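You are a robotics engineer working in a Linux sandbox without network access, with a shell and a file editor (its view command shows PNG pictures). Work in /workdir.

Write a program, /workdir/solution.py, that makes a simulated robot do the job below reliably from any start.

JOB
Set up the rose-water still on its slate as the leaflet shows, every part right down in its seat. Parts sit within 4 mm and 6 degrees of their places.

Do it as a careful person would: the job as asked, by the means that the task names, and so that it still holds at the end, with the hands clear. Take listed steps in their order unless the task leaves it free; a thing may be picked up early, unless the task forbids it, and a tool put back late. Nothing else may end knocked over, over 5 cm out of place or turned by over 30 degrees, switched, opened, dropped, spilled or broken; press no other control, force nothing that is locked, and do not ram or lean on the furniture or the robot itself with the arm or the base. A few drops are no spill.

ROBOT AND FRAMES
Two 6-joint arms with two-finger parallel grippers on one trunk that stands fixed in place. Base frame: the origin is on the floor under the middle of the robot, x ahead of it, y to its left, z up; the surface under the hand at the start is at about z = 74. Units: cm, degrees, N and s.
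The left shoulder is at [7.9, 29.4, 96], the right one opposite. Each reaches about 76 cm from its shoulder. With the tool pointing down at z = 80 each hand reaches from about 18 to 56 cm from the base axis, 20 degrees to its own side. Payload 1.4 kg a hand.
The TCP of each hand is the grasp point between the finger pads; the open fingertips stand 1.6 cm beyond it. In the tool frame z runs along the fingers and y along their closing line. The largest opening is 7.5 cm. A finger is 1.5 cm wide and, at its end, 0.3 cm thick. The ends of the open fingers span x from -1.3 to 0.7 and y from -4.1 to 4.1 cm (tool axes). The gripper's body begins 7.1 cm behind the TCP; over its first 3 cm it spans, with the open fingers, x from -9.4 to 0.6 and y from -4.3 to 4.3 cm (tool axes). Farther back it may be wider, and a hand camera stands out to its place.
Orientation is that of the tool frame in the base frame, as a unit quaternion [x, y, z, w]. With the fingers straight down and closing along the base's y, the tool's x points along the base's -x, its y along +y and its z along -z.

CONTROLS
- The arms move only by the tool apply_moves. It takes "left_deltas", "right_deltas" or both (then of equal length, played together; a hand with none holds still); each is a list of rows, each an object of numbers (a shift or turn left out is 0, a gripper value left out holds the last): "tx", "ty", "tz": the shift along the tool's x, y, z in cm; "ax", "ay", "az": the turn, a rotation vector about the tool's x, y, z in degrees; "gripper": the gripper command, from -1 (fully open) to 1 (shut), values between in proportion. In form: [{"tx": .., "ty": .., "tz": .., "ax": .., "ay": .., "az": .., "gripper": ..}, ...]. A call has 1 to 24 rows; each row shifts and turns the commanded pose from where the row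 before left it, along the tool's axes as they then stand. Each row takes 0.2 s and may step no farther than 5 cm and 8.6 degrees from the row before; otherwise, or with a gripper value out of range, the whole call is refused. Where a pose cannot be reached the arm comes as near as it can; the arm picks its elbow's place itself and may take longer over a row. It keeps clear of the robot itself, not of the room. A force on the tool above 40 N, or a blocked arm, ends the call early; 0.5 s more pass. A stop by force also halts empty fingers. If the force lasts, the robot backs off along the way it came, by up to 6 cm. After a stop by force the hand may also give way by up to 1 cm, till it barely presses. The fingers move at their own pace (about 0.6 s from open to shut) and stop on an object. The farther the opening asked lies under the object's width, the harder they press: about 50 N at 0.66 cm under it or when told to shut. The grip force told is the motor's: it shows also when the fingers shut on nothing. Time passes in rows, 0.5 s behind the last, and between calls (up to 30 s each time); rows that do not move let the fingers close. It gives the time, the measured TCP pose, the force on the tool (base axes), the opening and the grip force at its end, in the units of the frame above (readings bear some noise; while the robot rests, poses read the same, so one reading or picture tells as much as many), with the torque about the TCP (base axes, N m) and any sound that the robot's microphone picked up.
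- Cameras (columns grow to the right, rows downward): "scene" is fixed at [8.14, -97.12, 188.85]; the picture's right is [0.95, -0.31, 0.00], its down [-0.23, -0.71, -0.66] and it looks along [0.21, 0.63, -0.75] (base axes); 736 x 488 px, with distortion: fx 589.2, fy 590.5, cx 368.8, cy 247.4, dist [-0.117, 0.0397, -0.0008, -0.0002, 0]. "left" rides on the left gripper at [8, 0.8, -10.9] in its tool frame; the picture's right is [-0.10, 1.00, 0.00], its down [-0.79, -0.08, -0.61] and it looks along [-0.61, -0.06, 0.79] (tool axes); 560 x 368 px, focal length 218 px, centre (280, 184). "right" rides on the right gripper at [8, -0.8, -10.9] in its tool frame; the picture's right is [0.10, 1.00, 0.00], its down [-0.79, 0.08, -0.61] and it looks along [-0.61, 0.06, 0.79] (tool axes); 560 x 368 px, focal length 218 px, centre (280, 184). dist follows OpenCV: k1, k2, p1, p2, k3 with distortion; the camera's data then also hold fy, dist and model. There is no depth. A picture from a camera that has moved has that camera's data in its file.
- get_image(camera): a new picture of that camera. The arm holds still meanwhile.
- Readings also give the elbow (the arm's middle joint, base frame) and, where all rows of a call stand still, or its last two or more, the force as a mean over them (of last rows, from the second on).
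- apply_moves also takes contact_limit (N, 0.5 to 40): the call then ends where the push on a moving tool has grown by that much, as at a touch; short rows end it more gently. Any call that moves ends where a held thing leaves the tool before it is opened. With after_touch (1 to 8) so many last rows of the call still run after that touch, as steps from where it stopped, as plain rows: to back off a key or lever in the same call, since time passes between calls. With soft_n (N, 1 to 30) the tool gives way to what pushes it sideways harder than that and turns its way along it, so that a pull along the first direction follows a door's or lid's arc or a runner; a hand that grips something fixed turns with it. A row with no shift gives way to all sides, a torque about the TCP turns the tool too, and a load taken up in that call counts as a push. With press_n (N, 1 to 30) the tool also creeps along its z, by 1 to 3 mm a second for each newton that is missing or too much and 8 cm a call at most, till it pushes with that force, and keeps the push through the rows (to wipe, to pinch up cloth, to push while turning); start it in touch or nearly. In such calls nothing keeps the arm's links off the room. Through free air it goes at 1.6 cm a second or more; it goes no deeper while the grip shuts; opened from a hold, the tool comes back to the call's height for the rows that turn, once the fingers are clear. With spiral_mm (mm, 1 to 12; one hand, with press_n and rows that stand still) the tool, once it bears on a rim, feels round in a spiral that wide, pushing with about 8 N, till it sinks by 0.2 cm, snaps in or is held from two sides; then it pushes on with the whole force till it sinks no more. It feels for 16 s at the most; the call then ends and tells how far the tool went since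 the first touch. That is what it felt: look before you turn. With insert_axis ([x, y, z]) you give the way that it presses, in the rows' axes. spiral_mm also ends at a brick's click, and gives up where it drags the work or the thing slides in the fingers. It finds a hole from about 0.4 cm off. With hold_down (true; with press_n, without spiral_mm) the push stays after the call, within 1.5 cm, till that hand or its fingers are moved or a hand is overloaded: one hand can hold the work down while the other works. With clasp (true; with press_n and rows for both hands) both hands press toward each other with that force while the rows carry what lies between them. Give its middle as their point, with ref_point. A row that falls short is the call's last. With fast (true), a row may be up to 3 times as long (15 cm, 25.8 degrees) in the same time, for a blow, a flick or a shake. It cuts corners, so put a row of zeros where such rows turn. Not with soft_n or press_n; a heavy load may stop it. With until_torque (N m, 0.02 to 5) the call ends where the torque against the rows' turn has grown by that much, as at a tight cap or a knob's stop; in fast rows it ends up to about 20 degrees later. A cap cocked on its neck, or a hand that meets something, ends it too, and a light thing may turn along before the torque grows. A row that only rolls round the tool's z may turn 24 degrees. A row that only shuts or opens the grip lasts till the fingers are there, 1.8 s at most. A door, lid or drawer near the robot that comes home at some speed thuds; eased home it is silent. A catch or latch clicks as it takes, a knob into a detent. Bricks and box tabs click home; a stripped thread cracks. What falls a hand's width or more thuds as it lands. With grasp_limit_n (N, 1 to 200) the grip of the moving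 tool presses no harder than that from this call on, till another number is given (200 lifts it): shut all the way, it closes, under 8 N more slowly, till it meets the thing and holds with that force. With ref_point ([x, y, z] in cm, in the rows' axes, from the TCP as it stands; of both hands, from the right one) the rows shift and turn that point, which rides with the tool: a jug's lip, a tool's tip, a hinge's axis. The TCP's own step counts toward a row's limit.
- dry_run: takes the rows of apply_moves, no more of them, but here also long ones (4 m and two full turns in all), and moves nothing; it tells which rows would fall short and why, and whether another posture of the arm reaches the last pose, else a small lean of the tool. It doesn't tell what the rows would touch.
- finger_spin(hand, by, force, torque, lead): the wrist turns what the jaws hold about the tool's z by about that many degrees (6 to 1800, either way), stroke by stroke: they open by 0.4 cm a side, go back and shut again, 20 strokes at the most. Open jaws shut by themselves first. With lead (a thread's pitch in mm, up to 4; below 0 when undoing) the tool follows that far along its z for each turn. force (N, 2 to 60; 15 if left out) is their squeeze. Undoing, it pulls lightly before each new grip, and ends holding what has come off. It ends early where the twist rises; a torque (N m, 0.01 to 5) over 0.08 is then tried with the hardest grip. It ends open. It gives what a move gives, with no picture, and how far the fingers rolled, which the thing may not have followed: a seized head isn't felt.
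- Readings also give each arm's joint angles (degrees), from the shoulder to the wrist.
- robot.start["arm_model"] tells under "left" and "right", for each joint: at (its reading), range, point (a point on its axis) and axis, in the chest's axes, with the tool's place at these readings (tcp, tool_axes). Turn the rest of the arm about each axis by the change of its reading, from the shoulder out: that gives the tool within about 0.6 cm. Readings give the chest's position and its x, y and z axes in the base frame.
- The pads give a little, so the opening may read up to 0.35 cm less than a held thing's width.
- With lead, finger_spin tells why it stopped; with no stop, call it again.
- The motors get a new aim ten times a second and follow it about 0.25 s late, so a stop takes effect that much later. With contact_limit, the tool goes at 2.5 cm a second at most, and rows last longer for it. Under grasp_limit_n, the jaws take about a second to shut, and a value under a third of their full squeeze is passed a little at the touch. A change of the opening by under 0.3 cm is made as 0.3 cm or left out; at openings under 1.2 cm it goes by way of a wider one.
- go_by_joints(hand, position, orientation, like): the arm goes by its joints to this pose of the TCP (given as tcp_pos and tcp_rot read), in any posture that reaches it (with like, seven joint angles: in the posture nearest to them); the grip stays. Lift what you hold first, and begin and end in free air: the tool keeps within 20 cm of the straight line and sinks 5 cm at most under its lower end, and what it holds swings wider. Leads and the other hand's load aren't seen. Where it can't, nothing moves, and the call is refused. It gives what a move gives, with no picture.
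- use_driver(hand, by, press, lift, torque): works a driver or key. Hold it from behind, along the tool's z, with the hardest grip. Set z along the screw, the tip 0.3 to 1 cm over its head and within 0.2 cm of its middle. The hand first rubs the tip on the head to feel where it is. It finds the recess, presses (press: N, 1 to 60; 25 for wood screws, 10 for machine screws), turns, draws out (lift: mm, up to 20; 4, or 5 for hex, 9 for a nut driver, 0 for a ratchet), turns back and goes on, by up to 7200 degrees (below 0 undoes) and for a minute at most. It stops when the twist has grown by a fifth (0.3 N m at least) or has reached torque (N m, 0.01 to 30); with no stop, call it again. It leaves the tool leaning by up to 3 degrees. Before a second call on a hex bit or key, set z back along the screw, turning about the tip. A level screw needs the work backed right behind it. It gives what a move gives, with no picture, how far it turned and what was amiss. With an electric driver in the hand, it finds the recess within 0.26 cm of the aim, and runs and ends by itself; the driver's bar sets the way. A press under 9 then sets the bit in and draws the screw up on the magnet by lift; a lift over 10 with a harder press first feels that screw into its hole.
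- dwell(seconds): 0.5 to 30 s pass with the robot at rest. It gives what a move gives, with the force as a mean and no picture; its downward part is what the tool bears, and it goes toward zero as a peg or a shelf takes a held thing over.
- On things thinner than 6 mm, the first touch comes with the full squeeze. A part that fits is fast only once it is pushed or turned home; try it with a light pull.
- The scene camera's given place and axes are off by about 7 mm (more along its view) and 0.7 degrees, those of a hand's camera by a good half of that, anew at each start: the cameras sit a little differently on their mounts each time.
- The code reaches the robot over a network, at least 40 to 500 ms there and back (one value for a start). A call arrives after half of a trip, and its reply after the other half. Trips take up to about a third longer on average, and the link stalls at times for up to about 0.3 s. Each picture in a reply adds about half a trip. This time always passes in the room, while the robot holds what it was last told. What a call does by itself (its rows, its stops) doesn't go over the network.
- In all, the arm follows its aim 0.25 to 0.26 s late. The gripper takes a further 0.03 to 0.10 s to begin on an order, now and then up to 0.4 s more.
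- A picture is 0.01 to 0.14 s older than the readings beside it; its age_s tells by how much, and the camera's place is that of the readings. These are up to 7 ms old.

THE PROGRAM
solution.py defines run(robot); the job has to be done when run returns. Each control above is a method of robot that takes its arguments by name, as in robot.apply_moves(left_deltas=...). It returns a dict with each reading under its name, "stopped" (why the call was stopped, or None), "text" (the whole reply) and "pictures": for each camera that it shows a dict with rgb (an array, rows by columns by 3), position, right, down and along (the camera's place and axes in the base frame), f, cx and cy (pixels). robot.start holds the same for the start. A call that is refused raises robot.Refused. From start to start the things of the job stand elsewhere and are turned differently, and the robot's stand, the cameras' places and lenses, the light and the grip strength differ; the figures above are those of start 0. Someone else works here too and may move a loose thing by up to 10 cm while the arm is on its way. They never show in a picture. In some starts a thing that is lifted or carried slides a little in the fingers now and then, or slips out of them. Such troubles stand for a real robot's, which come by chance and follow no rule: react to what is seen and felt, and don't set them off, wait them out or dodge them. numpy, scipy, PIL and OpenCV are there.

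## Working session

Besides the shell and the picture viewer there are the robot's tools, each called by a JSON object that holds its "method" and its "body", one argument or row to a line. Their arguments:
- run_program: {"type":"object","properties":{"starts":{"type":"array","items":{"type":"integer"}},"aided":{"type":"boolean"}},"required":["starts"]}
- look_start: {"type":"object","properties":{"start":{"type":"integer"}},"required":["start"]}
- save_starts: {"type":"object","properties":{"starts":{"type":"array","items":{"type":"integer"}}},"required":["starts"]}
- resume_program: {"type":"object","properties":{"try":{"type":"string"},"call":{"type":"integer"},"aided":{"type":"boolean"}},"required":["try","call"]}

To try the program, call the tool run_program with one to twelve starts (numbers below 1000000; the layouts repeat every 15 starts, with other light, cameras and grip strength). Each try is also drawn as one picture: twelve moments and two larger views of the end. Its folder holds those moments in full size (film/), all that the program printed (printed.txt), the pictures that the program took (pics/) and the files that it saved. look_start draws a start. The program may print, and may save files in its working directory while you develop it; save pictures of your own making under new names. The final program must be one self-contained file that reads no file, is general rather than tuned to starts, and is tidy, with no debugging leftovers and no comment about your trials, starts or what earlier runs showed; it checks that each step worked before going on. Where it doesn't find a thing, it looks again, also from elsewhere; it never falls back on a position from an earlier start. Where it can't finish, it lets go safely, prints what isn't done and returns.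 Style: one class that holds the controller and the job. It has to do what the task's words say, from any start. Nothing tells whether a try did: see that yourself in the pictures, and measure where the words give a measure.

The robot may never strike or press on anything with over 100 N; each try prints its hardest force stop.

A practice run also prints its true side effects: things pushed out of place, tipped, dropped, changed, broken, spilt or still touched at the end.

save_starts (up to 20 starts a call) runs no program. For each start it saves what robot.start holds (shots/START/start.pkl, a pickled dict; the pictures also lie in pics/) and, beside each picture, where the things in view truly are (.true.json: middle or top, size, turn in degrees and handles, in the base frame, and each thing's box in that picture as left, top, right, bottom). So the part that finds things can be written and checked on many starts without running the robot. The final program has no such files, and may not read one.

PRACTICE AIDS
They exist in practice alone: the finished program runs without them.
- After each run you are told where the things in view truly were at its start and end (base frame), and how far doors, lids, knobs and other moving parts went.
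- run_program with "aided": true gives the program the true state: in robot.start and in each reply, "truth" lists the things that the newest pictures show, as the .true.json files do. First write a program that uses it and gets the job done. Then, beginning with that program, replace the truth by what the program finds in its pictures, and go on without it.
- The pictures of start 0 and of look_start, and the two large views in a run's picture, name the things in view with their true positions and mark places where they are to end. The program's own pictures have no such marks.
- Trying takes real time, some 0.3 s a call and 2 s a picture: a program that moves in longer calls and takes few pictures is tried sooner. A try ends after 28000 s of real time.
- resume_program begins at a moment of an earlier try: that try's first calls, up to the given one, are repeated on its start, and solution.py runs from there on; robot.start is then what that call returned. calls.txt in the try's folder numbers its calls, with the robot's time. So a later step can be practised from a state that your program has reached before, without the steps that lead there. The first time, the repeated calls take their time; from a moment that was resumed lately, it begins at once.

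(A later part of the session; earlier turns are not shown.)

```bash
cd /workdir && cat src/d_image.py src/e_grips.py
```

```text
# ------------------------------------------------------------------------------------------------- pictures

def project(view, points):
    return points[..., :2] / np.maximum(points[..., 2:], 1e-3) * view.f + view.middle


def in_frame(view, points):
    pixels = project(view, points)
    return (points[..., 2] > 3) & (pixels > 3).all(-1) & (pixels < view.size - 4).all(-1)


def lookup(image, pixels, *layer):
    """The values at the nearest pixels of an image, or of the given layers of a stack."""
    column, row = (np.clip(pixels[..., i] + 0.5, 0, image.shape[-1 - i] - 1).astype(int) for i in (0, 1))
    return image[(*layer, row, column)]


def sample(image, pixels):
    flat = pixels.reshape(-1, 2).astype(np.float32)
    padded = np.resize(flat, (len(flat) // 4096 + 1, 4096, 2))
    values = cv2.remap(image, padded, None, cv2.INTER_CUBIC, borderMode=cv2.BORDER_REPLICATE)
    return values.reshape(-1, 3)[:len(flat)].reshape(pixels.shape[:-1] + (3,))


def tones(rgb):
    """Brightness and two colour differences, scaled so that their edges compare."""
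    r, g, b = np.moveaxis(cv2.GaussianBlur(rgb.astype(np.float32), (0, 0), 0.5), 2, 0)
    return np.dstack([0.3 * r + 0.55 * g + 0.15 * b, 1.2 * (r - g), 0.9 * (g - b)])


def edge_normals(view, T, edges):
    """Where a body's edge points fall in the picture, and the normals there; T is its pose from the camera."""
    pixels = project(view, carry(T, edges[:, :3]))
    return pixels, unit(project(view, carry(T, edges[:, :3] + 0.01 * edges[:, 3:])) - pixels)[:, ::-1] * [1, -1]


def edge_peaks(image, pixels, normals, reach=4):
    """For each pixel the offsets along its normal at which the picture has an edge, and their weights."""
    t = np.arange(-reach - 1, reach + 1.1, 0.5)
    tangents = normals[:, ::-1] * [1, -1]
    lines = pixels[:, None] + t[:, None] * normals[:, None]
    left, mid, right = (sample(image, lines + s * tangents[:, None]) for s in (-0.8, 0, 0.8))
    profile = (left + mid + right) / 3
    slope = norm(profile[:, 2:] - profile[:, :-2], axis=2)
    across = 1.6 * norm(right - left, axis=2)[:, 2:-2]
    before, here, after = slope[:, :-2], slope[:, 1:-1], slope[:, 2:]
    floor = 2.5 + 0.04 * np.maximum(profile[:, 2:-2, 0], 0)
    peak = (here > before) & (here >= after) & (here > 0.4 * maximum_filter1d(here, 11, axis=1))
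    weight = peak * here ** 2 / (here ** 2 + floor ** 2 + across ** 2) * np.sqrt(here / (here + 4 * floor))
    offset = t[2:-2] + 0.25 * np.clip((after - before) / np.maximum(2 * here - before - after, 1e-6), -1, 1)
    best = np.argsort(-weight, axis=1)[:, :4]
    return np.take_along_axis(offset, best, 1), np.take_along_axis(weight, best, 1)


def edge_maps(view, blur):
    """How clearly each pixel lies on an edge of each of eight directions."""
    if not view.maps:
        gx, gy = cv2.Sobel(view.tones, -1, 1, 0) / 8, cv2.Sobel(view.tones, -1, 0, 1) / 8
        xx, xy, yy = (gx * gx).sum(2), (gx * gy).sum(2), (gy * gy).sum(2)
        floor = (3 + 0.05 * view.tones[..., 0]) ** 2
        along = [xx * np.cos(a) ** 2 + xy * np.sin(2 * a) + yy * np.sin(a) ** 2 for a in np.arange(8) * np.pi / 8]
        view.maps[0] = np.array([a / (a + floor + 6 * (xx + yy - a)) for a in along], np.float16)
    if blur not in view.maps:
        side = 2 * int(4 * blur + 3) + 1
        view.maps[blur] = np.array([cv2.GaussianBlur(m, (0, 0), blur) - cv2.blur(m, (side, side))
                                    for m in view.maps[0].astype(np.float32)], np.float16)
    return view.maps[blur]


def crowding(pixels):
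    """Weights that make each stretch of edge count alike, however many points fall on it."""
    return 1 / cKDTree(pixels).query_ball_point(pixels, 2.5, return_length=True)


def pixel_slopes(view, T, points, normals):
    """How far each edge point moves along its normal for each twist of its body."""
    seen = carry(T, points)
    pull = np.c_[normals, -(normals * seen[:, :2]).sum(1) / seen[:, 2]] * view.f / seen[:, 2:] @ T[:3, :3]
    return np.c_[pull, np.cross(points, pull)]


def trace(view, T, edges):
    """The picture's edges near those of a body at the pose T from the camera."""
    pixels, normals = edge_normals(view, T, edges)
    offsets, weights = edge_peaks(view.tones, pixels, normals)
    return Record(points=edges[:, :3], pixels=pixels, normals=normals, offsets=offsets, weights=weights,
                  share=crowding(pixels))


def edge_errors(view, T, near, blur):
    """For the traced points of a body at T: how far the picture bears each out, its error and its slopes."""
    shift = ((project(view, carry(T, near.points)) - near.pixels) * near.normals).sum(1)
    weights = near.weights * np.exp(-0.5 * ((near.offsets - shift[:, None]) / blur) ** 2)
    total = weights.sum(1)
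    error = (weights * near.offsets).sum(1) / np.maximum(total, 1e-9) - shift
    return near.share * total / (total + 0.15), error, pixel_slopes(view, T, near.points, near.normals)


def scan_edges(sights, covariance, rng, tries):
    """The twist, within a covariance, that roughly lays a body's edges best on those of some pictures."""
    probes = []
    for view, T, edges in sights:
        pixels, normals = edge_normals(view, T, edges)
        weights = crowding(pixels)
        some = rng.random(len(edges)) < weights * 420 / len(sights) / weights.sum()
        heading = np.round(np.arctan2(normals[some, 1], normals[some, 0]) * 8 / np.pi).astype(int) % 8
        probes.append((view, T, edges[some, :3], heading))
    root = np.linalg.cholesky(covariance)
    best, draws = np.zeros((1, 6)), rng.normal(size=(tries, 6))
    for blur in (3.5, 3.5, 2, 2, 2, 1, 1, 1):
        draws = np.vstack([best, draws])
        moves = twist(draws @ root.T)
        score = np.hstack([lookup(edge_maps(view, blur), project(view, carry(T @ moves, points)), heading)
                           for view, T, points, heading in probes]).mean(1, dtype=np.float32)
        best = draws[np.argsort(0.002 / blur * (draws ** 2).sum(1) - score)[:30]]
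        scatter = np.linalg.cholesky(np.cov(best.T) + 1e-4 * np.eye(6))
        draws = best[rng.integers(len(best), size=tries // 3)] + 0.6 * rng.normal(size=(tries // 3, 6)) @ scatter.T
    return root @ best[:4].mean(0)


def polish(sights, covariance, move):
    """The best fit of a body's edges close to a twist: the twist, the length borne out and the whole length."""
    traces = [trace(view, T @ twist(move), edges) for view, T, edges in sights]
    for blur in (1.5, 1.5, 1.2, 1, 0.8, 0.7):
        weight, error, J = map(np.concatenate, zip(*[edge_errors(view, T @ twist(move), near, blur)
                                                     for (view, T, _), near in zip(sights, traces)]))
        move = np.linalg.solve(inv(covariance) + J.T * weight @ J, J.T * weight @ (error + J @ move))
    return Record(move=move, merit=weight.sum() - move @ np.linalg.solve(covariance, move),
                  length=sum(near.share.sum() for near in traces))


def match_edges(sights, covariance, rng, tries=2500, scans=4):
    """The likeliest twist of a body for some pictures: the best fit close by, or a clearly better one farther off.

    Each sight is a view, the body's pose from its camera, and the edge points that show there.
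    """
    covariance = covariance + 1e-9 * np.eye(6)
    best = polish(sights, covariance, np.zeros(6))
    for _ in range(scans):
        found = polish(sights, covariance, scan_edges(sights, covariance, rng, tries))
        best = max(best, found, key=lambda fit: fit.merit)
        if best.merit > 0.56 * best.length:
            break
    return best.move


# Each paint's range of brightness, redness and blueness, as logarithms against the table's colour.
PAINTS = {'slate': (-1.3, -.55, -.18, 0, .15, .42), 'brass': (-1.3, .1, 0, .36, -1.3, -.25),
          'black': (-2.6, -1, -.12, .12, -.2, .35), 'copper': (-2, -.2, .3, 1.4, -.9, .05),
          'wood': (-1.3, -.4, .1, .27, -.3, .02), 'steel': (-1.1, .25, -.15, -.02, .12, .4),
          'glass': (-.55, -.05, -.22, -.07, .17, .35), 'white': (-.1, .4, -.15, -.05, .22, .42),
          'table': (-.45, .3, -.14, .05, -.1, .1)}
CELL, FIELD_CORNER, FIELD_SIZE = 0.5, np.array([22.0, -80]), (148, 320)
CELLS = np.c_[FIELD_CORNER + CELL * grid(*map(np.arange, FIELD_SIZE)), np.full(np.prod(FIELD_SIZE), TABLE)]


def tint(rgb, table):
    r, g, b = np.moveaxis(np.log((cv2.GaussianBlur(rgb.astype(np.float32), (0, 0), 0.6) + 8) / (table + 8)), 2, 0)
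    return np.dstack([g, r - g, b - g]).astype(np.float32)


def paint_share(view, paint):
    """How well each pixel fits a paint."""
    low, high = np.array(PAINTS[paint], np.float32).reshape(3, 2).T
    off = (view.tint - np.clip(view.tint, low, high)) / np.float32([0.15, 0.04, 0.07])
    return np.exp(-0.5 * (off ** 2).sum(-1))


def cell_pixels(view, level):
    """The homography from a level of cells to a view's pixels."""
    camera = np.array([[view.f, 0, view.middle[0]], [0, view.f, view.middle[1]], Z]) @ inv(view.T)[:3]
    return camera @ [[0, CELL, FIELD_CORNER[0]], [CELL, 0, FIELD_CORNER[1]], [0, 0, TABLE + level * CELL], Z]


def paint_volume(views, paints, levels):
    """For cells over the table, by level, how far the views agree that something with these paints is there."""
    total = np.zeros((levels, *FIELD_SIZE, 2), np.float32)
    for view in views:
        share = np.max([paint_share(view, paint) for paint in paints], axis=0)
        trust = view.open * (1 - share * view.explained) + (1 - view.open) * share * (1 - view.explained)
        layer = np.dstack([trust * (share - 0.3), trust]).astype(np.float32)
        seen = carry(inv(view.T), CELLS)
        weight = ((seen[:, 2] > 3) * 45 / np.maximum(norm(seen, axis=1), 30)).reshape(*FIELD_SIZE, 1).astype(np.float32)
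        for k in range(levels):
            total[k] += weight * cv2.warpPerspective(layer, cell_pixels(view, k), FIELD_SIZE[::-1],
                                                     flags=cv2.INTER_LINEAR | cv2.WARP_INVERSE_MAP)
    return total[..., 0] / (total[..., 1] + 0.4)


def table_top(views, axes):
    """How far each cell lies inside the rim of the table that the views show, a rectangle along the given axes."""
    bare = cv2.erode(np.uint8(paint_volume(views, ['table'], 1)[0] > 0.2), np.ones((3, 3)))
    labels, cells = cv2.connectedComponents(bare)[1].ravel(), (CELLS @ axes)[:, :2]
    top = cells[labels == np.bincount(labels)[1:].argmax() + 1]
    return np.minimum(cells - top.min(0), top.max(0) - cells).min(1).clip(0)


def paint_fit(volume, body, T):
    """For each cell, how well the body at the pose T over that cell fills a volume and leaves its surround free."""
    skin = body.skin[carry(T, body.skin[:, :3])[:, 2] < (len(volume) - 1) * CELL]
    skin = skin[(np.arange(60) * 0.618 % 1 * len(skin)).astype(int)]
    inside, halo, foot = (carry(T, skin[:, :3] + out * skin[:, 3:]) for out in (-0.1, 1.2, 2.5))
    halo = np.vstack([halo, foot * [1, 1, 0]])
    halo = halo[(body.distance(carry(inv(T), halo)) > 0.9) & (halo[:, 2] > -0.5)]
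    fit, padded = 0, np.pad(volume, ((0, 0), (50, 50), (50, 50)))
    for points, weight in ((inside, 1), (halo, -0.75)):
        for i, j, k in np.round(points / CELL).astype(int) + [50, 50, 0]:
            level = padded[np.clip(k, 0, len(volume) - 1)]
            fit = fit + level[i:i + FIELD_SIZE[0], j:j + FIELD_SIZE[1]] * np.float32(weight / len(points))
    return fit


def tumble_fit(volume, body, seeds, rng):
    """Poses through some seed points, turned any way, at which a body fills a volume well, and how well."""
    skin = body.skin[(np.arange(50) * 0.618 % 1 * len(body.skin)).astype(int)]
    inside, halo = skin[:, :3] - 0.1 * skin[:, 3:], skin[:, :3] + 1.2 * skin[:, 3:]
    points = np.vstack([inside, halo[body.distance(halo) > 0.9]])

    def merit(T):
        cells = np.round((carry(T, points) - CELLS[0]) / CELL).astype(int)
        i, j, k = np.moveaxis(np.clip(cells, 0, [FIELD_SIZE[0] - 1, FIELD_SIZE[1] - 1, len(volume) - 1]), -1, 0)
        values = volume[k, i, j]
        return values[:, :50].mean(1) - 0.75 * values[:, 50:].mean(1) - (cells[:, :50, 2] < 0).mean(1)

    R = Rotation.from_quat(rng.normal(size=(20000, 4))).as_matrix()
    T = pose(rng.choice(seeds, len(R)), R) @ pose(-rng.choice(inside, len(R)))
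    T = T[np.argsort(-merit(T))[:400]]
    for size in np.linspace(1, 0.15, 50):
        trial = T @ twist(size * rng.normal(size=(len(T), 6)) * np.repeat([0.5, 0.5 / body.radius], 3), body.centre)
        T = np.where((merit(trial) > merit(T))[:, None, None], trial, T)
    return T, merit(T)


# --------------------------------------------------------------------------------------------- seats and grips

def step(part, base, x, z, clear, *mouths, turns=0):
    """A part sits at x, z on its base, comes down from clear above that, and enters a mouth at each further height.

    A part that isn't free to face any way has so many turns that are alike.
    """
    return Record(part=part, base=base, bearers=[base] + [COIL] * (part == PIPE), seat=pose([x, 0, z]), clear=clear,
                  mouths=mouths, turns=turns)


STEPS = {s.part: s for s in (
    step(BURNER, SLATE, -7.5, 1.96, 3, 0.5), step(BOTTLE, SLATE, 8.5, 1.9, 3.5, 0.5),
    step(WICK, BURNER, 0, 2.12, 3.5, 1.0), step(CONE, BOTTLE, 0, 4.75, 4.3, 1.8),
    step(STOVE, SLATE, -7.5, 1.89, 7.5, 0.5), step(TRIPOD, SLATE, 8.5, 1.82, 11, 0.8, turns=3),
    step(BOILER, STOVE, 0, 7.0, 3.5, 1.0, turns=2), step(POT, TRIPOD, 0, 11.32, 3, 0.55),
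    step(SIEVE, BOILER, 0, 7.0, 4.3, 1.8), step(COIL, POT, 0, -1.3, 11, 5.5, 2.4),
    step(COLUMN, BOILER, 0, 8.0, 4, 0.8), step(HELMET, COLUMN, 0, 5.02, 3.3, 0.8),
    step(PIPE, HELMET, 8, 0.6, 3.5, 1.2, turns=1), step(DIAL, PIPE, -8, 8.54, 3.7, 1.5))}
PUSH, RUBS = 1.0, (0.17, 0.33)

# For things that aren't round: the turn after which they look alike, and the turns that colours can't tell apart.
UNROUND = {SLATE: (360, [0, 180]), LEAFLET: (360, [0]), STEPPED: (360, [0, 180]), DRILLED: (180, [0]), PIPE: (360, [0]),
           BOILER: (180, range(0, 180, 15)), TRIPOD: (120, range(0, 120, 10)), COIL: (90, range(0, 360, 45))}
ROUNDS = [(LEAFLET, STOVE, TRIPOD), (DRILLED, STEPPED, BOILER, POT), (PIPE, HELMET, COLUMN, COIL, BURNER, BOTTLE),
          (SIEVE, CONE, DIAL, WICK)]
# Where a hand goes to look over the table: heading, distance, height, pitch and the heading that it looks toward.
SURVEY = [(22, 28, 102, 12), (30, 39, 97, 28, -38), (2, 42, 100, 18), (-22, 36, 98, 26, 35), (-28, 38, 102, 24),
          (-45, 30, 102, 12), (-5, 25, 101, 5)]
STANDS = [(PIPE, STEPPED, pose(0.6 * Z)), (WICK, DRILLED, pose([9.75, 0, 2.4])), (WICK, DRILLED, pose([-9.75, 0, 2.4]))]


def hold(frame, gap, aside=0, slant=0, toll=0):
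    """Pads so far apart on a frame's z (or at a height on the part's axis) or aside of it, the hand either way round.

    They close across that line or at a slant to it. A makeshift hold has a toll; one over 4 is so rough that
    the part may shift as the pads close.
    """
    frame = pose(frame * Z) if np.isscalar(frame) else frame
    return [(frame, pose(y * Y, turn(X, a)), gap, toll) for y, a in sorted({(aside, slant), (-aside, -slant)})]


HOLDS = {
    BURNER: hold(1.7, 5.4),
    BOTTLE: hold(3.2, 3.76) + hold(6.05, 1.84),
    WICK: (hold(1.6, 2.2) + hold(1.85, 2.2) + hold(1.3, 2.2, toll=1) + hold(0.5, 1.3, toll=3)
           + hold(1.45, 3, -0.16, 65, toll=5)),
    CONE: (hold(3.4, 4) + hold(1, 0.9, toll=3) + hold(3.5, 0.15, 1.94, toll=4) + hold(1.9, 4.5, 0.78, 60, toll=5)
           + hold(3, 1.9, 1.3, 110, toll=9)),
    STOVE: hold(7, 0.3, 5.3) + hold(1, 0.23, 5.27, toll=2),
    TRIPOD: hold(11.1, 1.8, 4.3),
    BOILER: hold(8.2, 5.9),
    POT: hold(6.6, 0.22, 4.05),
    SIEVE: hold(2.25, 1.2) + hold(0.12, 5.2, toll=4),
    COIL: hold(10.8, 1.9) + hold(1.3, 0.86),
    COLUMN: (hold(3.5, 5.74) + hold(5, 5.74) + hold(5.6, 5.94) + hold(0.9, 6.1, toll=3) + hold(4.9, 0.25, 2.8, toll=4)
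             + hold(2.9, 5.8, 2.4, 90, toll=4)),
    HELMET: hold(6.1, 1.9) + hold(0.6, 5.9, toll=6),
    PIPE: (hold(pose([-8, 0, 9.3]), 1.3) + hold(pose([8, 0, 2.7]), 1.14)
           + hold(pose([0, 0, 7.02], turn(Y, 103.8)), 1.14)),
    DIAL: (hold(2.6, 3.5) + hold(2.3, 3.5, toll=1) + hold(1, 0.4, toll=4) + hold(2.6, 1, 1.2, 90, toll=4)
           + hold(1.57, 3.45, 0.82, 58, toll=5))}
SQUEEZE = {BOTTLE: 32, CONE: 22, DIAL: 25, WICK: 35, SIEVE: 35}
WEIGHTS = {STOVE: 1.9, TRIPOD: 1.1, BOILER: 1.7, POT: 0.9, COIL: 0.8, COLUMN: 0.5, HELMET: 0.6, BURNER: 0.5}
TIPPY = (COIL, CONE, DIAL)
SPINS, APPROACH, LIFT, SHOVE = 36, 5.5, 4, 4.2
ALL_ROUND = spin(np.arange(SPINS)[:, None] * 360 / SPINS)


def make_grips(name, body):
    """The hand's poses in a part's frame, by spin and kind, with their costs and each kind's gap between the pads."""
    pitches = np.arange(-172, 181, 8) if name in (PIPE, COIL) else np.r_[-170:-100:10, -100:100:5, 100:181:10]
    depths = [(0, 0, 0), (0, 0.6, 0.2), (0.25, 1.1, 0.7)] + [(0.3, 1.35, 2)] * (name in (COLUMN, CONE, DIAL, WICK))
    kinds = [(frame, pads @ pose(R=tool_turn(0, pitch)) @ pose([-x, 0, -z]), gap, cost + toll, toll > 4)
             for frame, pads, gap, toll in HOLDS[name] for pitch in pitches for x, z, cost in depths]
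    frames, local, gaps, costs, rough = map(np.array, zip(*kinds))
    hands, clear = frames @ ALL_ROUND @ local, True
    for widths, least in ((opening(gaps), 0.2), (gaps, -0.7)):
        balls = np.array([hand_balls(0, width) for width in widths])
        room = np.array([body.distance(carry(T, balls[..., :3]).reshape(-1, 3)).reshape(len(gaps), -1) for T in hands])
        clear &= ((room - balls[..., 3]) / balls[..., 4]).min(-1) > least
    some = clear.any(0)
    return Record(name=name, T=hands[:, some], gap=gaps[some], rough=rough[some],
                  cost=np.where(clear, costs, np.inf)[:, some])


def middle(thing, T):
    return carry(T, [thing.body.centre])[0]


def opening(gap, spare=3.0):
    return np.minimum(gap + spare, 7.5)


def cheapest(*plans):
    return min(filter(None, plans), key=lambda plan: plan.total, default=None)


def touching(body, R):
    return pose(-(body.cloud @ R[2]).min() * Z, R)


def resting_poses(name, body, doubt=0.0):
    """The poses in which a part lies still on a flat top at z = 0, with some doubt as to where its weight is."""
    if name == PIPE:
        return [touching(body, turn(X, 94.6 * side) @ turn(Z, -1.5 * side)) for side in (1, -1)]
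    r, z = np.hypot(*body.cloud[:, :2].T), body.cloud[:, 2]
    outlines = np.r_[np.c_[r, z], np.c_[-r, z]].round(2)
    hull, weight = ConvexHull(outlines), np.array([0, body.skin[:, 2].mean()])
    poses = {0: np.eye(4)}
    for (a, b), (nr, nz, offset) in zip(outlines[hull.simplices], hull.equations):
        if nr > -0.01 and -doubt < (weight - a) @ unit(b - a) < norm(b - a) + doubt and norm(b - a) > 1 - doubt:
            tilt = np.degrees(np.arctan2(abs(nr), -nz))
            poses.setdefault(round(tilt / 6), pose(-offset * Z, turn(Y, tilt)))
    return list(poses.values())


def table_poses(thing, fallen):
    """The poses, turned every way, in which a thing may be met on a flat top; only tippy ones fall by themselves."""
    rests = resting_poses(thing.name, thing.body, 0.3 * fallen) if thing.name in STEPS else [np.eye(4)]
    return [spin(a) @ T for T in rests if fallen or T[2, 2] > (-0.99 if thing.name in TIPPY else 0.99)
            for a in np.arange(0, UNROUND.get(thing.name, [1])[0] if abs(T[2, 2]) > 0.99 else 360,
                               np.clip(60 / thing.body.radius, 4, 30))]


def stances(name, body):
    """The poses in which a part may be left on a flat top: its resting poses, and leans from which it falls to one."""
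    found, weight = [], [body.skin[:, :3].mean(0)]
    for T in resting_poses(name, body):
        rest, upright = T[2, 2], T[2, 2] > 0.99
        if rest < -0.99 or upright and name in (COIL, DIAL):
            continue
        found.append(Record(T=T, rest=rest, steady=True, cost=6 * (name in TIPPY) if upright else 1.5))
        for a in (-55, -30, 30, 55)[2 * upright:] if name != PIPE else ():
            leans = [touching(body, R) for R in turn(Y, np.linspace(0, 1.2 * a, 7)) @ T[:3, :3]]
            if (np.diff([carry(lean, weight)[0, 2] for lean in leans]) > 0).all():
                found.append(Record(T=leans[5], rest=rest, steady=False, cost=abs(a) / 30))
    for stance in found:
        stance.T = pose(-carry(stance.T, [body.centre])[0] * [1, 1, 0]) @ stance.T
    return found


def surface(body, rng, count=900):
    """So many random points on a body's sharp edges, and twice as many on its faces."""
    edges, faces = rng.choice(body.creases, count), rng.choice(body.skin, 2 * count)
    return np.vstack([edges[:, :3] + edges[:, 3:] * rng.uniform(-0.17, 0.17, (count, 1)),
                      faces[:, :3] + np.cross(faces[:, 3:], rng.uniform(-0.25, 0.25, (2 * count, 3)))])


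def pad_contacts(points):
    """How closing pads would meet points given in tool frames: the gap, its middle, and the risk of slipping off."""
    x, y, z = np.moveaxis(points.astype(np.float32), -1, 0)
    depth = np.minimum(np.minimum(1.55 - z, 0.62 - x), np.minimum(1.6 + x - z, 3.5 - abs(y)))
    reach = np.array([[np.where(depth > least, side * y, -9) for side in (1, -1)] for least in (0, 0.3, 0.55, 0.8)])
    outer, inner, *deeper = reach.max(-1)
    a, b = points[np.arange(len(points)), reach[0].argmax(-1)]
    slope = np.degrees(np.arctan((outer - inner).max(0) / 0.3)) + angle(a - b, Y) / 2 + 90 * (inner.sum(0) < 0.5)
    shallow = 8 * np.minimum(outer - deeper, 0.6).max(1).sum(0)
    return outer.sum(0).clip(0), (a + b)[:, 1] / 2 * (outer.sum(0) > 0), slope + shallow


def box_distance(points, low, high):
    return norm(points - np.clip(points, low, high), axis=-1)


def ball_distance(points, balls):
    square = (points ** 2).sum(1)[:, None] - 2 * points @ balls[:, :3].T + (balls[:, :3] ** 2).sum(1)
    return (np.sqrt(np.maximum(square, 0)) - balls[:, 3]).min(1)
```

```bash
cd /workdir && cat src/f_class.py src/g_see.py
```

```text
# ---------------------------------------------------------------------------------------------------- the job

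def sigmas(shift, degrees):
    """The covariance of a twist with these spreads, given for all three axes or for each."""
    return np.diag(np.r_[np.broadcast_to(shift, 3), np.radians(np.broadcast_to(degrees, 3))] ** 2)


ARM_ERRORS = [np.diag(np.radians([0.8, 0.8, 0.8, 3.5, 3.5, 2.5]) ** 2),
              np.diag(np.radians([0.05, 0.06, 0.1, 0.5, 0.7, 0.3]) ** 2),
              sigmas(0.9, 0.9), sigmas(0.07, 0.22), sigmas(0.35, 0.45)]
WANDER = slice(18, 24)


class Setback(Exception):
    """A step didn't go as planned."""


class StillBuilder:
    """Sees, plans and moves for the whole job."""

    def __init__(self, robot):
        self.robot = robot
        self.rng = np.random.default_rng(1)
        self.fingers = {side: make_finger(side) for side in (1, -1)}
        self.palm = solid(box('black', (-9.6, 1), (-6.4, 6.4), (-11, -6)))
        self.things = {name: Record(name=name, body=body, T=None, holder=None, misses=0, laid=0,
                                    at=slice(6 * i, 6 * i + 6))
                       for i, (name, body) in enumerate(make_bodies().items(), 10)}
        for name in STEPS:
            self.things[name].grips = make_grips(name, self.things[name].body)
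        self.arms = [Record(name=name, side=side, root=np.array([6, 30 * side, 96.0]), at=slice(at, at + 30),
                            held=None, gap=0, table=[], seen_at=np.eye(4), lag=np.c_[np.zeros(6), DRAG],
                            lag_doubt=np.array([np.diag([1, s ** 2]) for s in DRAG_SPREAD]))
                     for name, side, at in (('left', 1, 0), ('right', -1, 30))]
        self.x = np.zeros(60 + 6 * len(self.things))
        self.P = block_diag(*ARM_ERRORS * 2, np.zeros((len(self.x) - 60,) * 2))
        self.seated, self.inland, self.lost, self.shoved = [], None, {}, False
        self.read(robot.start)
        for arm in self.arms:
            arm.aim = arm.q
            arm.mount = inv(forward(arm, arm.q)[0]) @ self.camera_reading(robot.start['pictures'][arm.name])

    # ------------------------------------------------------------------------------------------ what is known
    # The state holds five sixes for each arm (joint offsets, joint give under load, the base's place, a slowly
    # wandering rest and the camera's mount) and a twist for each thing, which rides with the hand that holds it.

    def read(self, reply):
        for arm in self.arms:
            turned = Rotation.from_quat(reply[arm.name + '_tcp_rot']).as_matrix()
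            arm.q = backward(arm, pose(reply[arm.name + '_tcp_pos'], turned))
            if np.isnan(arm.q).any():
                arm.q = np.delete(np.array(reply[arm.name + '_joint angles'], float), 2)
            arm.width = reply[arm.name + '_grip_width']
        return reply

    @staticmethod
    def camera_reading(picture):
        axes = np.array([picture['right'], picture['down'], picture['along']], float).T
        return pose(picture['position'], Rotation.from_matrix(axes).as_matrix())

    def other(self, arm):
        return self.arms[arm is self.arms[0]]

    def posture(self, arm, q):
        """The hand's true pose at joint readings q, and the true points and axes of the joints."""
        offsets, give, base, wander, _ = self.x[arm.at].reshape(5, 6)
        T, points, axes = forward(arm, q + np.degrees(offsets + give * burden(arm, q)))
        base = twist(base, arm.root)
        return base @ T @ twist(wander), carry(base, points), axes

    def hand(self, arm):
        return self.posture(arm, arm.q)[0]

    def joints_for(self, arm, T):
        """The joint readings at which the hand truly has the poses T."""
        offsets, give, base, wander, _ = self.x[arm.at].reshape(5, 6)
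        q = backward(arm, inv(twist(base, arm.root)) @ T @ inv(twist(wander)))
        q = np.where(q[..., 2:3] > FOREARM_BEND + 7, q, np.nan) - np.degrees(offsets)
        return q - np.degrees(give * burden(arm, q))

    def hand_link(self, arm, q):
        """The hand's pose, and its twist in the base frame for each change of the state."""
        T, points, axes = self.posture(arm, q)
        joints = np.c_[np.cross(points, axes), axes].T
        A = np.zeros((6, len(self.x)))
        A[:, arm.at][:, :24] = np.hstack([joints, joints * burden(arm, q), adjoint(pose(arm.root)), adjoint(T)])
        return T, A

    def linked(self, parent, T, at):
        """The pose and twists of something that sits at T on a parent, with its own twist in the state."""
        T, A = parent[0] @ T @ twist(self.x[at]), parent[1].copy()
        A[:, at] = adjoint(T)
        return T, A

    def parent_link(self, arm):
        return self.hand_link(arm, arm.q) if arm else (np.eye(4), np.zeros((6, len(self.x))))

    def place(self, thing):
        return self.hand(thing.holder) @ thing.T if thing.holder else thing.T

    def settle_state(self):
        for thing in self.things.values():
            if thing.T is not None:
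                thing.T = thing.T @ twist(self.x[thing.at])
            self.x[thing.at] = 0

    def belief(self):
        """A copy of the whole estimate, to go back to."""
        return self.x.copy(), self.P.copy(), [t.T for t in self.things.values()], [arm.seen_at for arm in self.arms]

    def believe(self, belief):
        self.x, self.P = belief[0].copy(), belief[1].copy()
        for thing, T in zip(self.things.values(), belief[2]):
            thing.T = T
        for arm, T in zip(self.arms, belief[3]):
            arm.seen_at = T

    def put(self, thing, T, covariance):
        """Starts a thing's estimate afresh."""
        thing.T, thing.misses = T, 0
        self.P[thing.at], self.P[:, thing.at] = 0, 0
        self.loosen(thing, covariance)

    def loosen(self, thing, covariance):
        self.P[thing.at, thing.at] += covariance

    def jolt(self, arm, scale):
        """Allows for the play in an arm's joints, which a touch shifts without the readings showing it."""
        self.P[arm.at, arm.at][WANDER, WANDER] += sigmas(0.08, 0.25) * scale ** 2

    def hand_over(self, thing, arm):
        """From now on the thing rides with that arm's hand, or with none."""
        T, A = self.linked(self.parent_link(thing.holder), thing.T, thing.at)
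        parent = self.parent_link(arm)
        F = np.eye(len(self.x))
        F[thing.at] = adjoint(inv(T)) @ (A - parent[1])
        self.P = F @ self.P @ F.T
        for hand in filter(None, (thing.holder, arm)):
            hand.held = thing if hand is arm else None
            hand.lag_doubt[:, 0, 0] += 0.1
        thing.T, thing.holder = inv(parent[0]) @ T, arm

    def learn(self, A, error, noise):
        """Takes in a measurement that is off by the error and changes by A with the state."""
        gain = self.P @ A.T @ inv(A @ self.P @ A.T + noise)
        self.x += gain @ error
        self.P = self.P - gain @ A @ self.P

    # ------------------------------------------------------------------------------------------------- seeing

    def shoot(self, arm):
        """A new view from a hand's camera."""
        picture = self.robot.get_image(camera=arm.name)['pictures'][arm.name]
        q = backward(arm, self.camera_reading(picture) @ inv(arm.mount))
        arm.q = arm.q if np.isnan(q).any() else q
        rgb = np.asarray(picture['rgb'])
        return Record(arm=arm, q={a.name: a.q for a in self.arms}, width={a.name: a.width for a in self.arms},
                      f=picture['f'], middle=np.array([picture['cx'], picture['cy']]) - 0.5, rgb=rgb,
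                      size=np.array(rgb.shape[1::-1]), tones=tones(rgb), maps={}, support={}, wander=0)

    def stage(self, view):
        """All that the view's camera may see: the pose of each from the camera, and its twists for the state."""
        hands = {arm.name: self.hand_link(arm, view.q[arm.name]) for arm in self.arms}
        mount_at = slice(view.arm.at.stop - 6, view.arm.at.stop)
        view.T, A_camera = self.linked(hands[view.arm.name], view.arm.mount, mount_at)
        links = {}
        for name, (T, A) in hands.items():
            for side, body in self.fingers.items():
                links[name, side] = body, T @ pose(Y * side * view.width[name] / 2), A
            links[name, 0] = self.palm, T, A
        for name, thing in self.things.items():
            if thing.T is not None:
                parent = hands[thing.holder.name] if thing.holder else self.parent_link(None)
                links[name] = thing.body, *self.linked(parent, thing.T, thing.at)
        return {key: Record(key=key, body=body, T=inv(view.T) @ T, A=adjoint(inv(T)) @ (A - A_camera))
                for key, (body, T, A) in links.items()}

    def hidden(self, view, items, points):
        """Which points, given from the camera, are out of the picture or behind something."""
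        out = ~in_frame(view, points)
        other = self.other(view.arm)
        balls = self.balls(other, view.q[other.name], view.width[other.name])[FINGER_BALLS:]
        centres, far = carry(inv(view.T), balls[:, :3]), norm(points, axis=1, keepdims=True)
        along = np.clip(points @ centres.T / far, 0, far)
        out |= ((centres ** 2).sum(1) - 2 * along * (points @ centres.T / far) + along ** 2 < balls[:, 3] ** 2).any(1)
        for item in items.values():
            centre = middle(item, item.T)
            along = np.clip(points @ centre / far[:, 0], 0, far[:, 0])
            aside = norm(points * along[:, None] / far - centre, axis=1)
            live = np.flatnonzero(~out & (aside < item.body.radius + 0.2))
            if len(live):
                back = inv(item.T)
                out[live] = blocked(item.body, back[:3, 3], carry(back, points[live]))
        return out

    def show_edges(self, view, items, only=None):
        """Gives each item the edge points that it shows in the view; returns the items that show enough."""
        drawn = []
        for item in items.values():
            centre = middle(item, item.T)
            aside = angle(centre, Z) - np.degrees(np.arcsin(min(item.body.radius / norm(centre), 1)))
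            if aside < 57 and (item.key == only if only else item.body is not self.palm and item.key != LEAFLET):
                edges = outline(item.body, inv(item.T)[:3, 3])
                item.edges = edges[np.arange(len(edges)) * 0.618 % 1 < 32 / norm(centre)]
                drawn.append(item)
        if not drawn:
            return []
        out = self.hidden(view, items, np.vstack([carry(item.T, item.edges[:, :3]) for item in drawn]))
        for item, gone in zip(drawn, np.split(out, np.cumsum([len(item.edges) for item in drawn]))):
            item.edges = item.edges[~gone]
        return [item for item in drawn if len(item.edges) >= 12]

    def line_up(self, view):
        """Moves the state roughly onto the picture wherever it is too unsure for matching edge by edge."""
        kept = self.P
        shown = self.show_edges(view, self.stage(view))
        groups = {}
        for item in shown:
            thing = self.things.get(item.key)
            loose = thing and (thing.holder or thing.name in view.doubted)
            groups.setdefault(item.key if loose else item.key[0] if thing is None else 'table', []).append(item)
        for key in sorted(groups, key=lambda key: (key != view.arm.name, key != 'table')):
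            now = self.stage(view)
            lead = now[max(groups[key], key=lambda item: len(item.edges)).key]
            offsets = [inv(lead.T) @ now[item.key].T for item in groups[key]]
            edges = np.vstack([np.c_[carry(T, item.edges[:, :3]), item.edges[:, 3:] @ T[:3, :3].T]
                               for T, item in zip(offsets, groups[key])])
            covariance = lead.A @ self.P @ lead.A.T
            J = pixel_slopes(view, lead.T, edges[:, :3], edge_normals(view, lead.T, edges)[1])
            if ((J @ covariance) * J).sum(1).mean() > 1 and len(edges) >= 30:
                found = match_edges([(view, lead.T, edges)], covariance * 1.5, self.rng)
                self.learn(lead.A, found, sigmas(0.01, 0.03))
        self.P = kept

    def absorb(self, view, doubted=()):
        """Updates the state from a view's edges, and notes how well each thing in it is borne out."""
        for arm in self.arms:
            T = forward(arm, view.q[arm.name])[0]
            travel = untwist(inv(arm.seen_at) @ T)
            memory = np.exp(-norm(travel[:3]) / 25 - norm(travel[3:]))
            at = np.arange(len(self.x))[arm.at][WANDER]
            self.x[at] *= memory
            self.P[at] *= memory
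            self.P[:, at] *= memory
            self.P[np.ix_(at, at)] += (1 - memory ** 2) * ARM_ERRORS[3]
            arm.seen_at = T
        prior, view.doubted = self.x.copy(), doubted
        self.line_up(view)
        shown = self.show_edges(view, self.stage(view))
        for item in shown:
            item.near, item.slack = trace(view, item.T, item.edges), np.zeros(6)
        for blur in (1.5, 1.5, 1.2, 1, 0.8, 0.8, 0.7, 0.7):
            now, info, pull = self.stage(view), np.zeros_like(self.P), np.zeros_like(self.x)
            for item in shown:
                item.T, item.A = now[item.key].T, now[item.key].A
                self.weigh_edges(view, item, blur)
                info += item.A.T @ item.info @ item.A
                pull += item.A.T @ item.pull
            P = np.linalg.solve(np.eye(len(self.x)) + self.P @ info, self.P)
            step = prior + P @ (pull + info @ (self.x - prior)) - self.x
            self.x = self.x + step
            for item in shown:
                item.slack = item.play @ (item.pull - item.info @ item.A @ step)
        self.P = (P + P.T) / 2
        self.settle_state()
        view.wander = self.x[view.arm.at][WANDER].copy()
        view.support = {item.key: Record(share=item.support, length=item.near.share.sum(),
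                                         far=np.median(norm(carry(item.T, item.edges[:, :3]), axis=1)))
                        for item in shown}
        return view

    @staticmethod
    def weigh_edges(view, item, blur):
        """What an item's edges say about its pose from the camera, allowing for faults of its model."""
        T = item.T @ twist(item.slack)
        weight, error, J = edge_errors(view, T, item.near, blur)
        item.support = weight.sum() / item.near.share.sum()
        weight *= 0.6 * np.clip((item.support - 0.3) / 0.15, 0, 1)
        info = J.T @ (J * weight[:, None])
        centre = item.edges[:, :3].mean(0)
        ray, size = inv(T)[:3, 3] - centre, 0.5 + norm(item.edges[:, :3].std(0))
        play = sigmas(0.015 + 0.0012 * norm(ray), 2 / size)
        play[:3, :3] += np.outer(ray, ray) * ((0.025 + 0.0008 * norm(ray)) / size) ** 2
        item.play = adjoint(pose(centre)) @ play @ adjoint(pose(centre)).T
        soften = inv(np.eye(6) + info @ item.play)
        item.info, item.pull = soften @ info, soften @ (J.T @ (weight * error) + info @ item.slack)

    def tally(self, support):
        """Counts for each thing how often in a row it hasn't been where it should be."""
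        for name, seen in support.items():
            if name in self.things and seen.length > 20 and seen.far > 8 and not 0.33 < seen.share < 0.45:
                plain = seen.share < 0.2 and seen.length > 50
                self.things[name].misses = self.things[name].misses + 1 + plain if seen.share < 0.4 else 0

    def look(self, arm):
        view = self.absorb(self.shoot(arm))
        self.tally(view.support)
        return view

    def slacken(self, thing, scale):
        """Allows for a thing having slid in the fingers or on what it stands on."""
        if thing.holder:
            about = adjoint(inv(thing.T))
            slack = about @ sigmas([0.25, 0.08, 0.25], [1.5, 4, 1.5]) @ about.T
        else:
            slack = self.standing(thing.T, 0.2) + (scale > 1) * sigmas(0.06, 1.5)
        self.loosen(thing, slack * scale ** 2)

    def confirm(self, thing, *arms):
        """Looks at a thing, which has to be about where it is thought to be; a poor fit is tried with more slack."""
        views, before, fits = [self.shoot(arm) for arm in arms], self.belief(), []
        for scale, order in ((0, 1), (2, 1), (4, -1)):
            self.believe(before)
            self.slacken(thing, scale)
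            for arm in arms:
                self.jolt(arm, scale / 3)
            supports = [self.absorb(view, [thing.name]).support for view in views[::order]]
            seen = [s[thing.name] for s in supports if thing.name in s] or [Record(share=0.5, length=1)]
            share = np.average([s.share for s in seen], weights=[s.length ** 0.5 for s in seen])
            fits.append(Record(merit=share - 0.02 * scale, belief=self.belief(), supports=supports))
            if all(s.share > 0.56 - 1.2 / s.length for s in seen):
                break
        best = max(fits, key=lambda fit: fit.merit)
        self.believe(best.belief if best.merit > 0.37 else before)
        for support in best.supports:
            self.tally(support)
        if best.merit <= 0.37:
            thing.misses = 2
            raise Setback(f'the {thing.name} isn\'t where it was')
        if thing.name == BOILER:
            self.check_handles(thing, views)
        return best

    def check_handles(self, boiler, views):
        """Only its handles show how the boiler is turned, so they are also tried by themselves, all the way round."""
        def rating(a):
            sights = [(view, T, edges[np.hypot(*edges[:, :2].T) > 6.3])
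                      for view, T, edges in self.sights(boiler, self.place(boiler) @ spin(a), views)]
            sights = [sight for sight in sights if len(sight[2]) > 3]
            fit = sights and polish(sights, sigmas(0.08, [0.5, 0.5, 1.5]), np.zeros(6))
            return fit.merit / (fit.length + 15) if fit else 0

        for view in views:
            view.items = self.stage(view)
        if rating(0) < 0.3:
            best = max(range(-90, 90, 4), key=rating)
            if abs(best) > 8 and rating(best) > max(rating(0) + 0.1, 0.28):
                self.put(boiler, boiler.T @ spin(best), sigmas(0.2, 2))
                raise Setback(f'the {boiler.name} is turned otherwise than it seemed')
```

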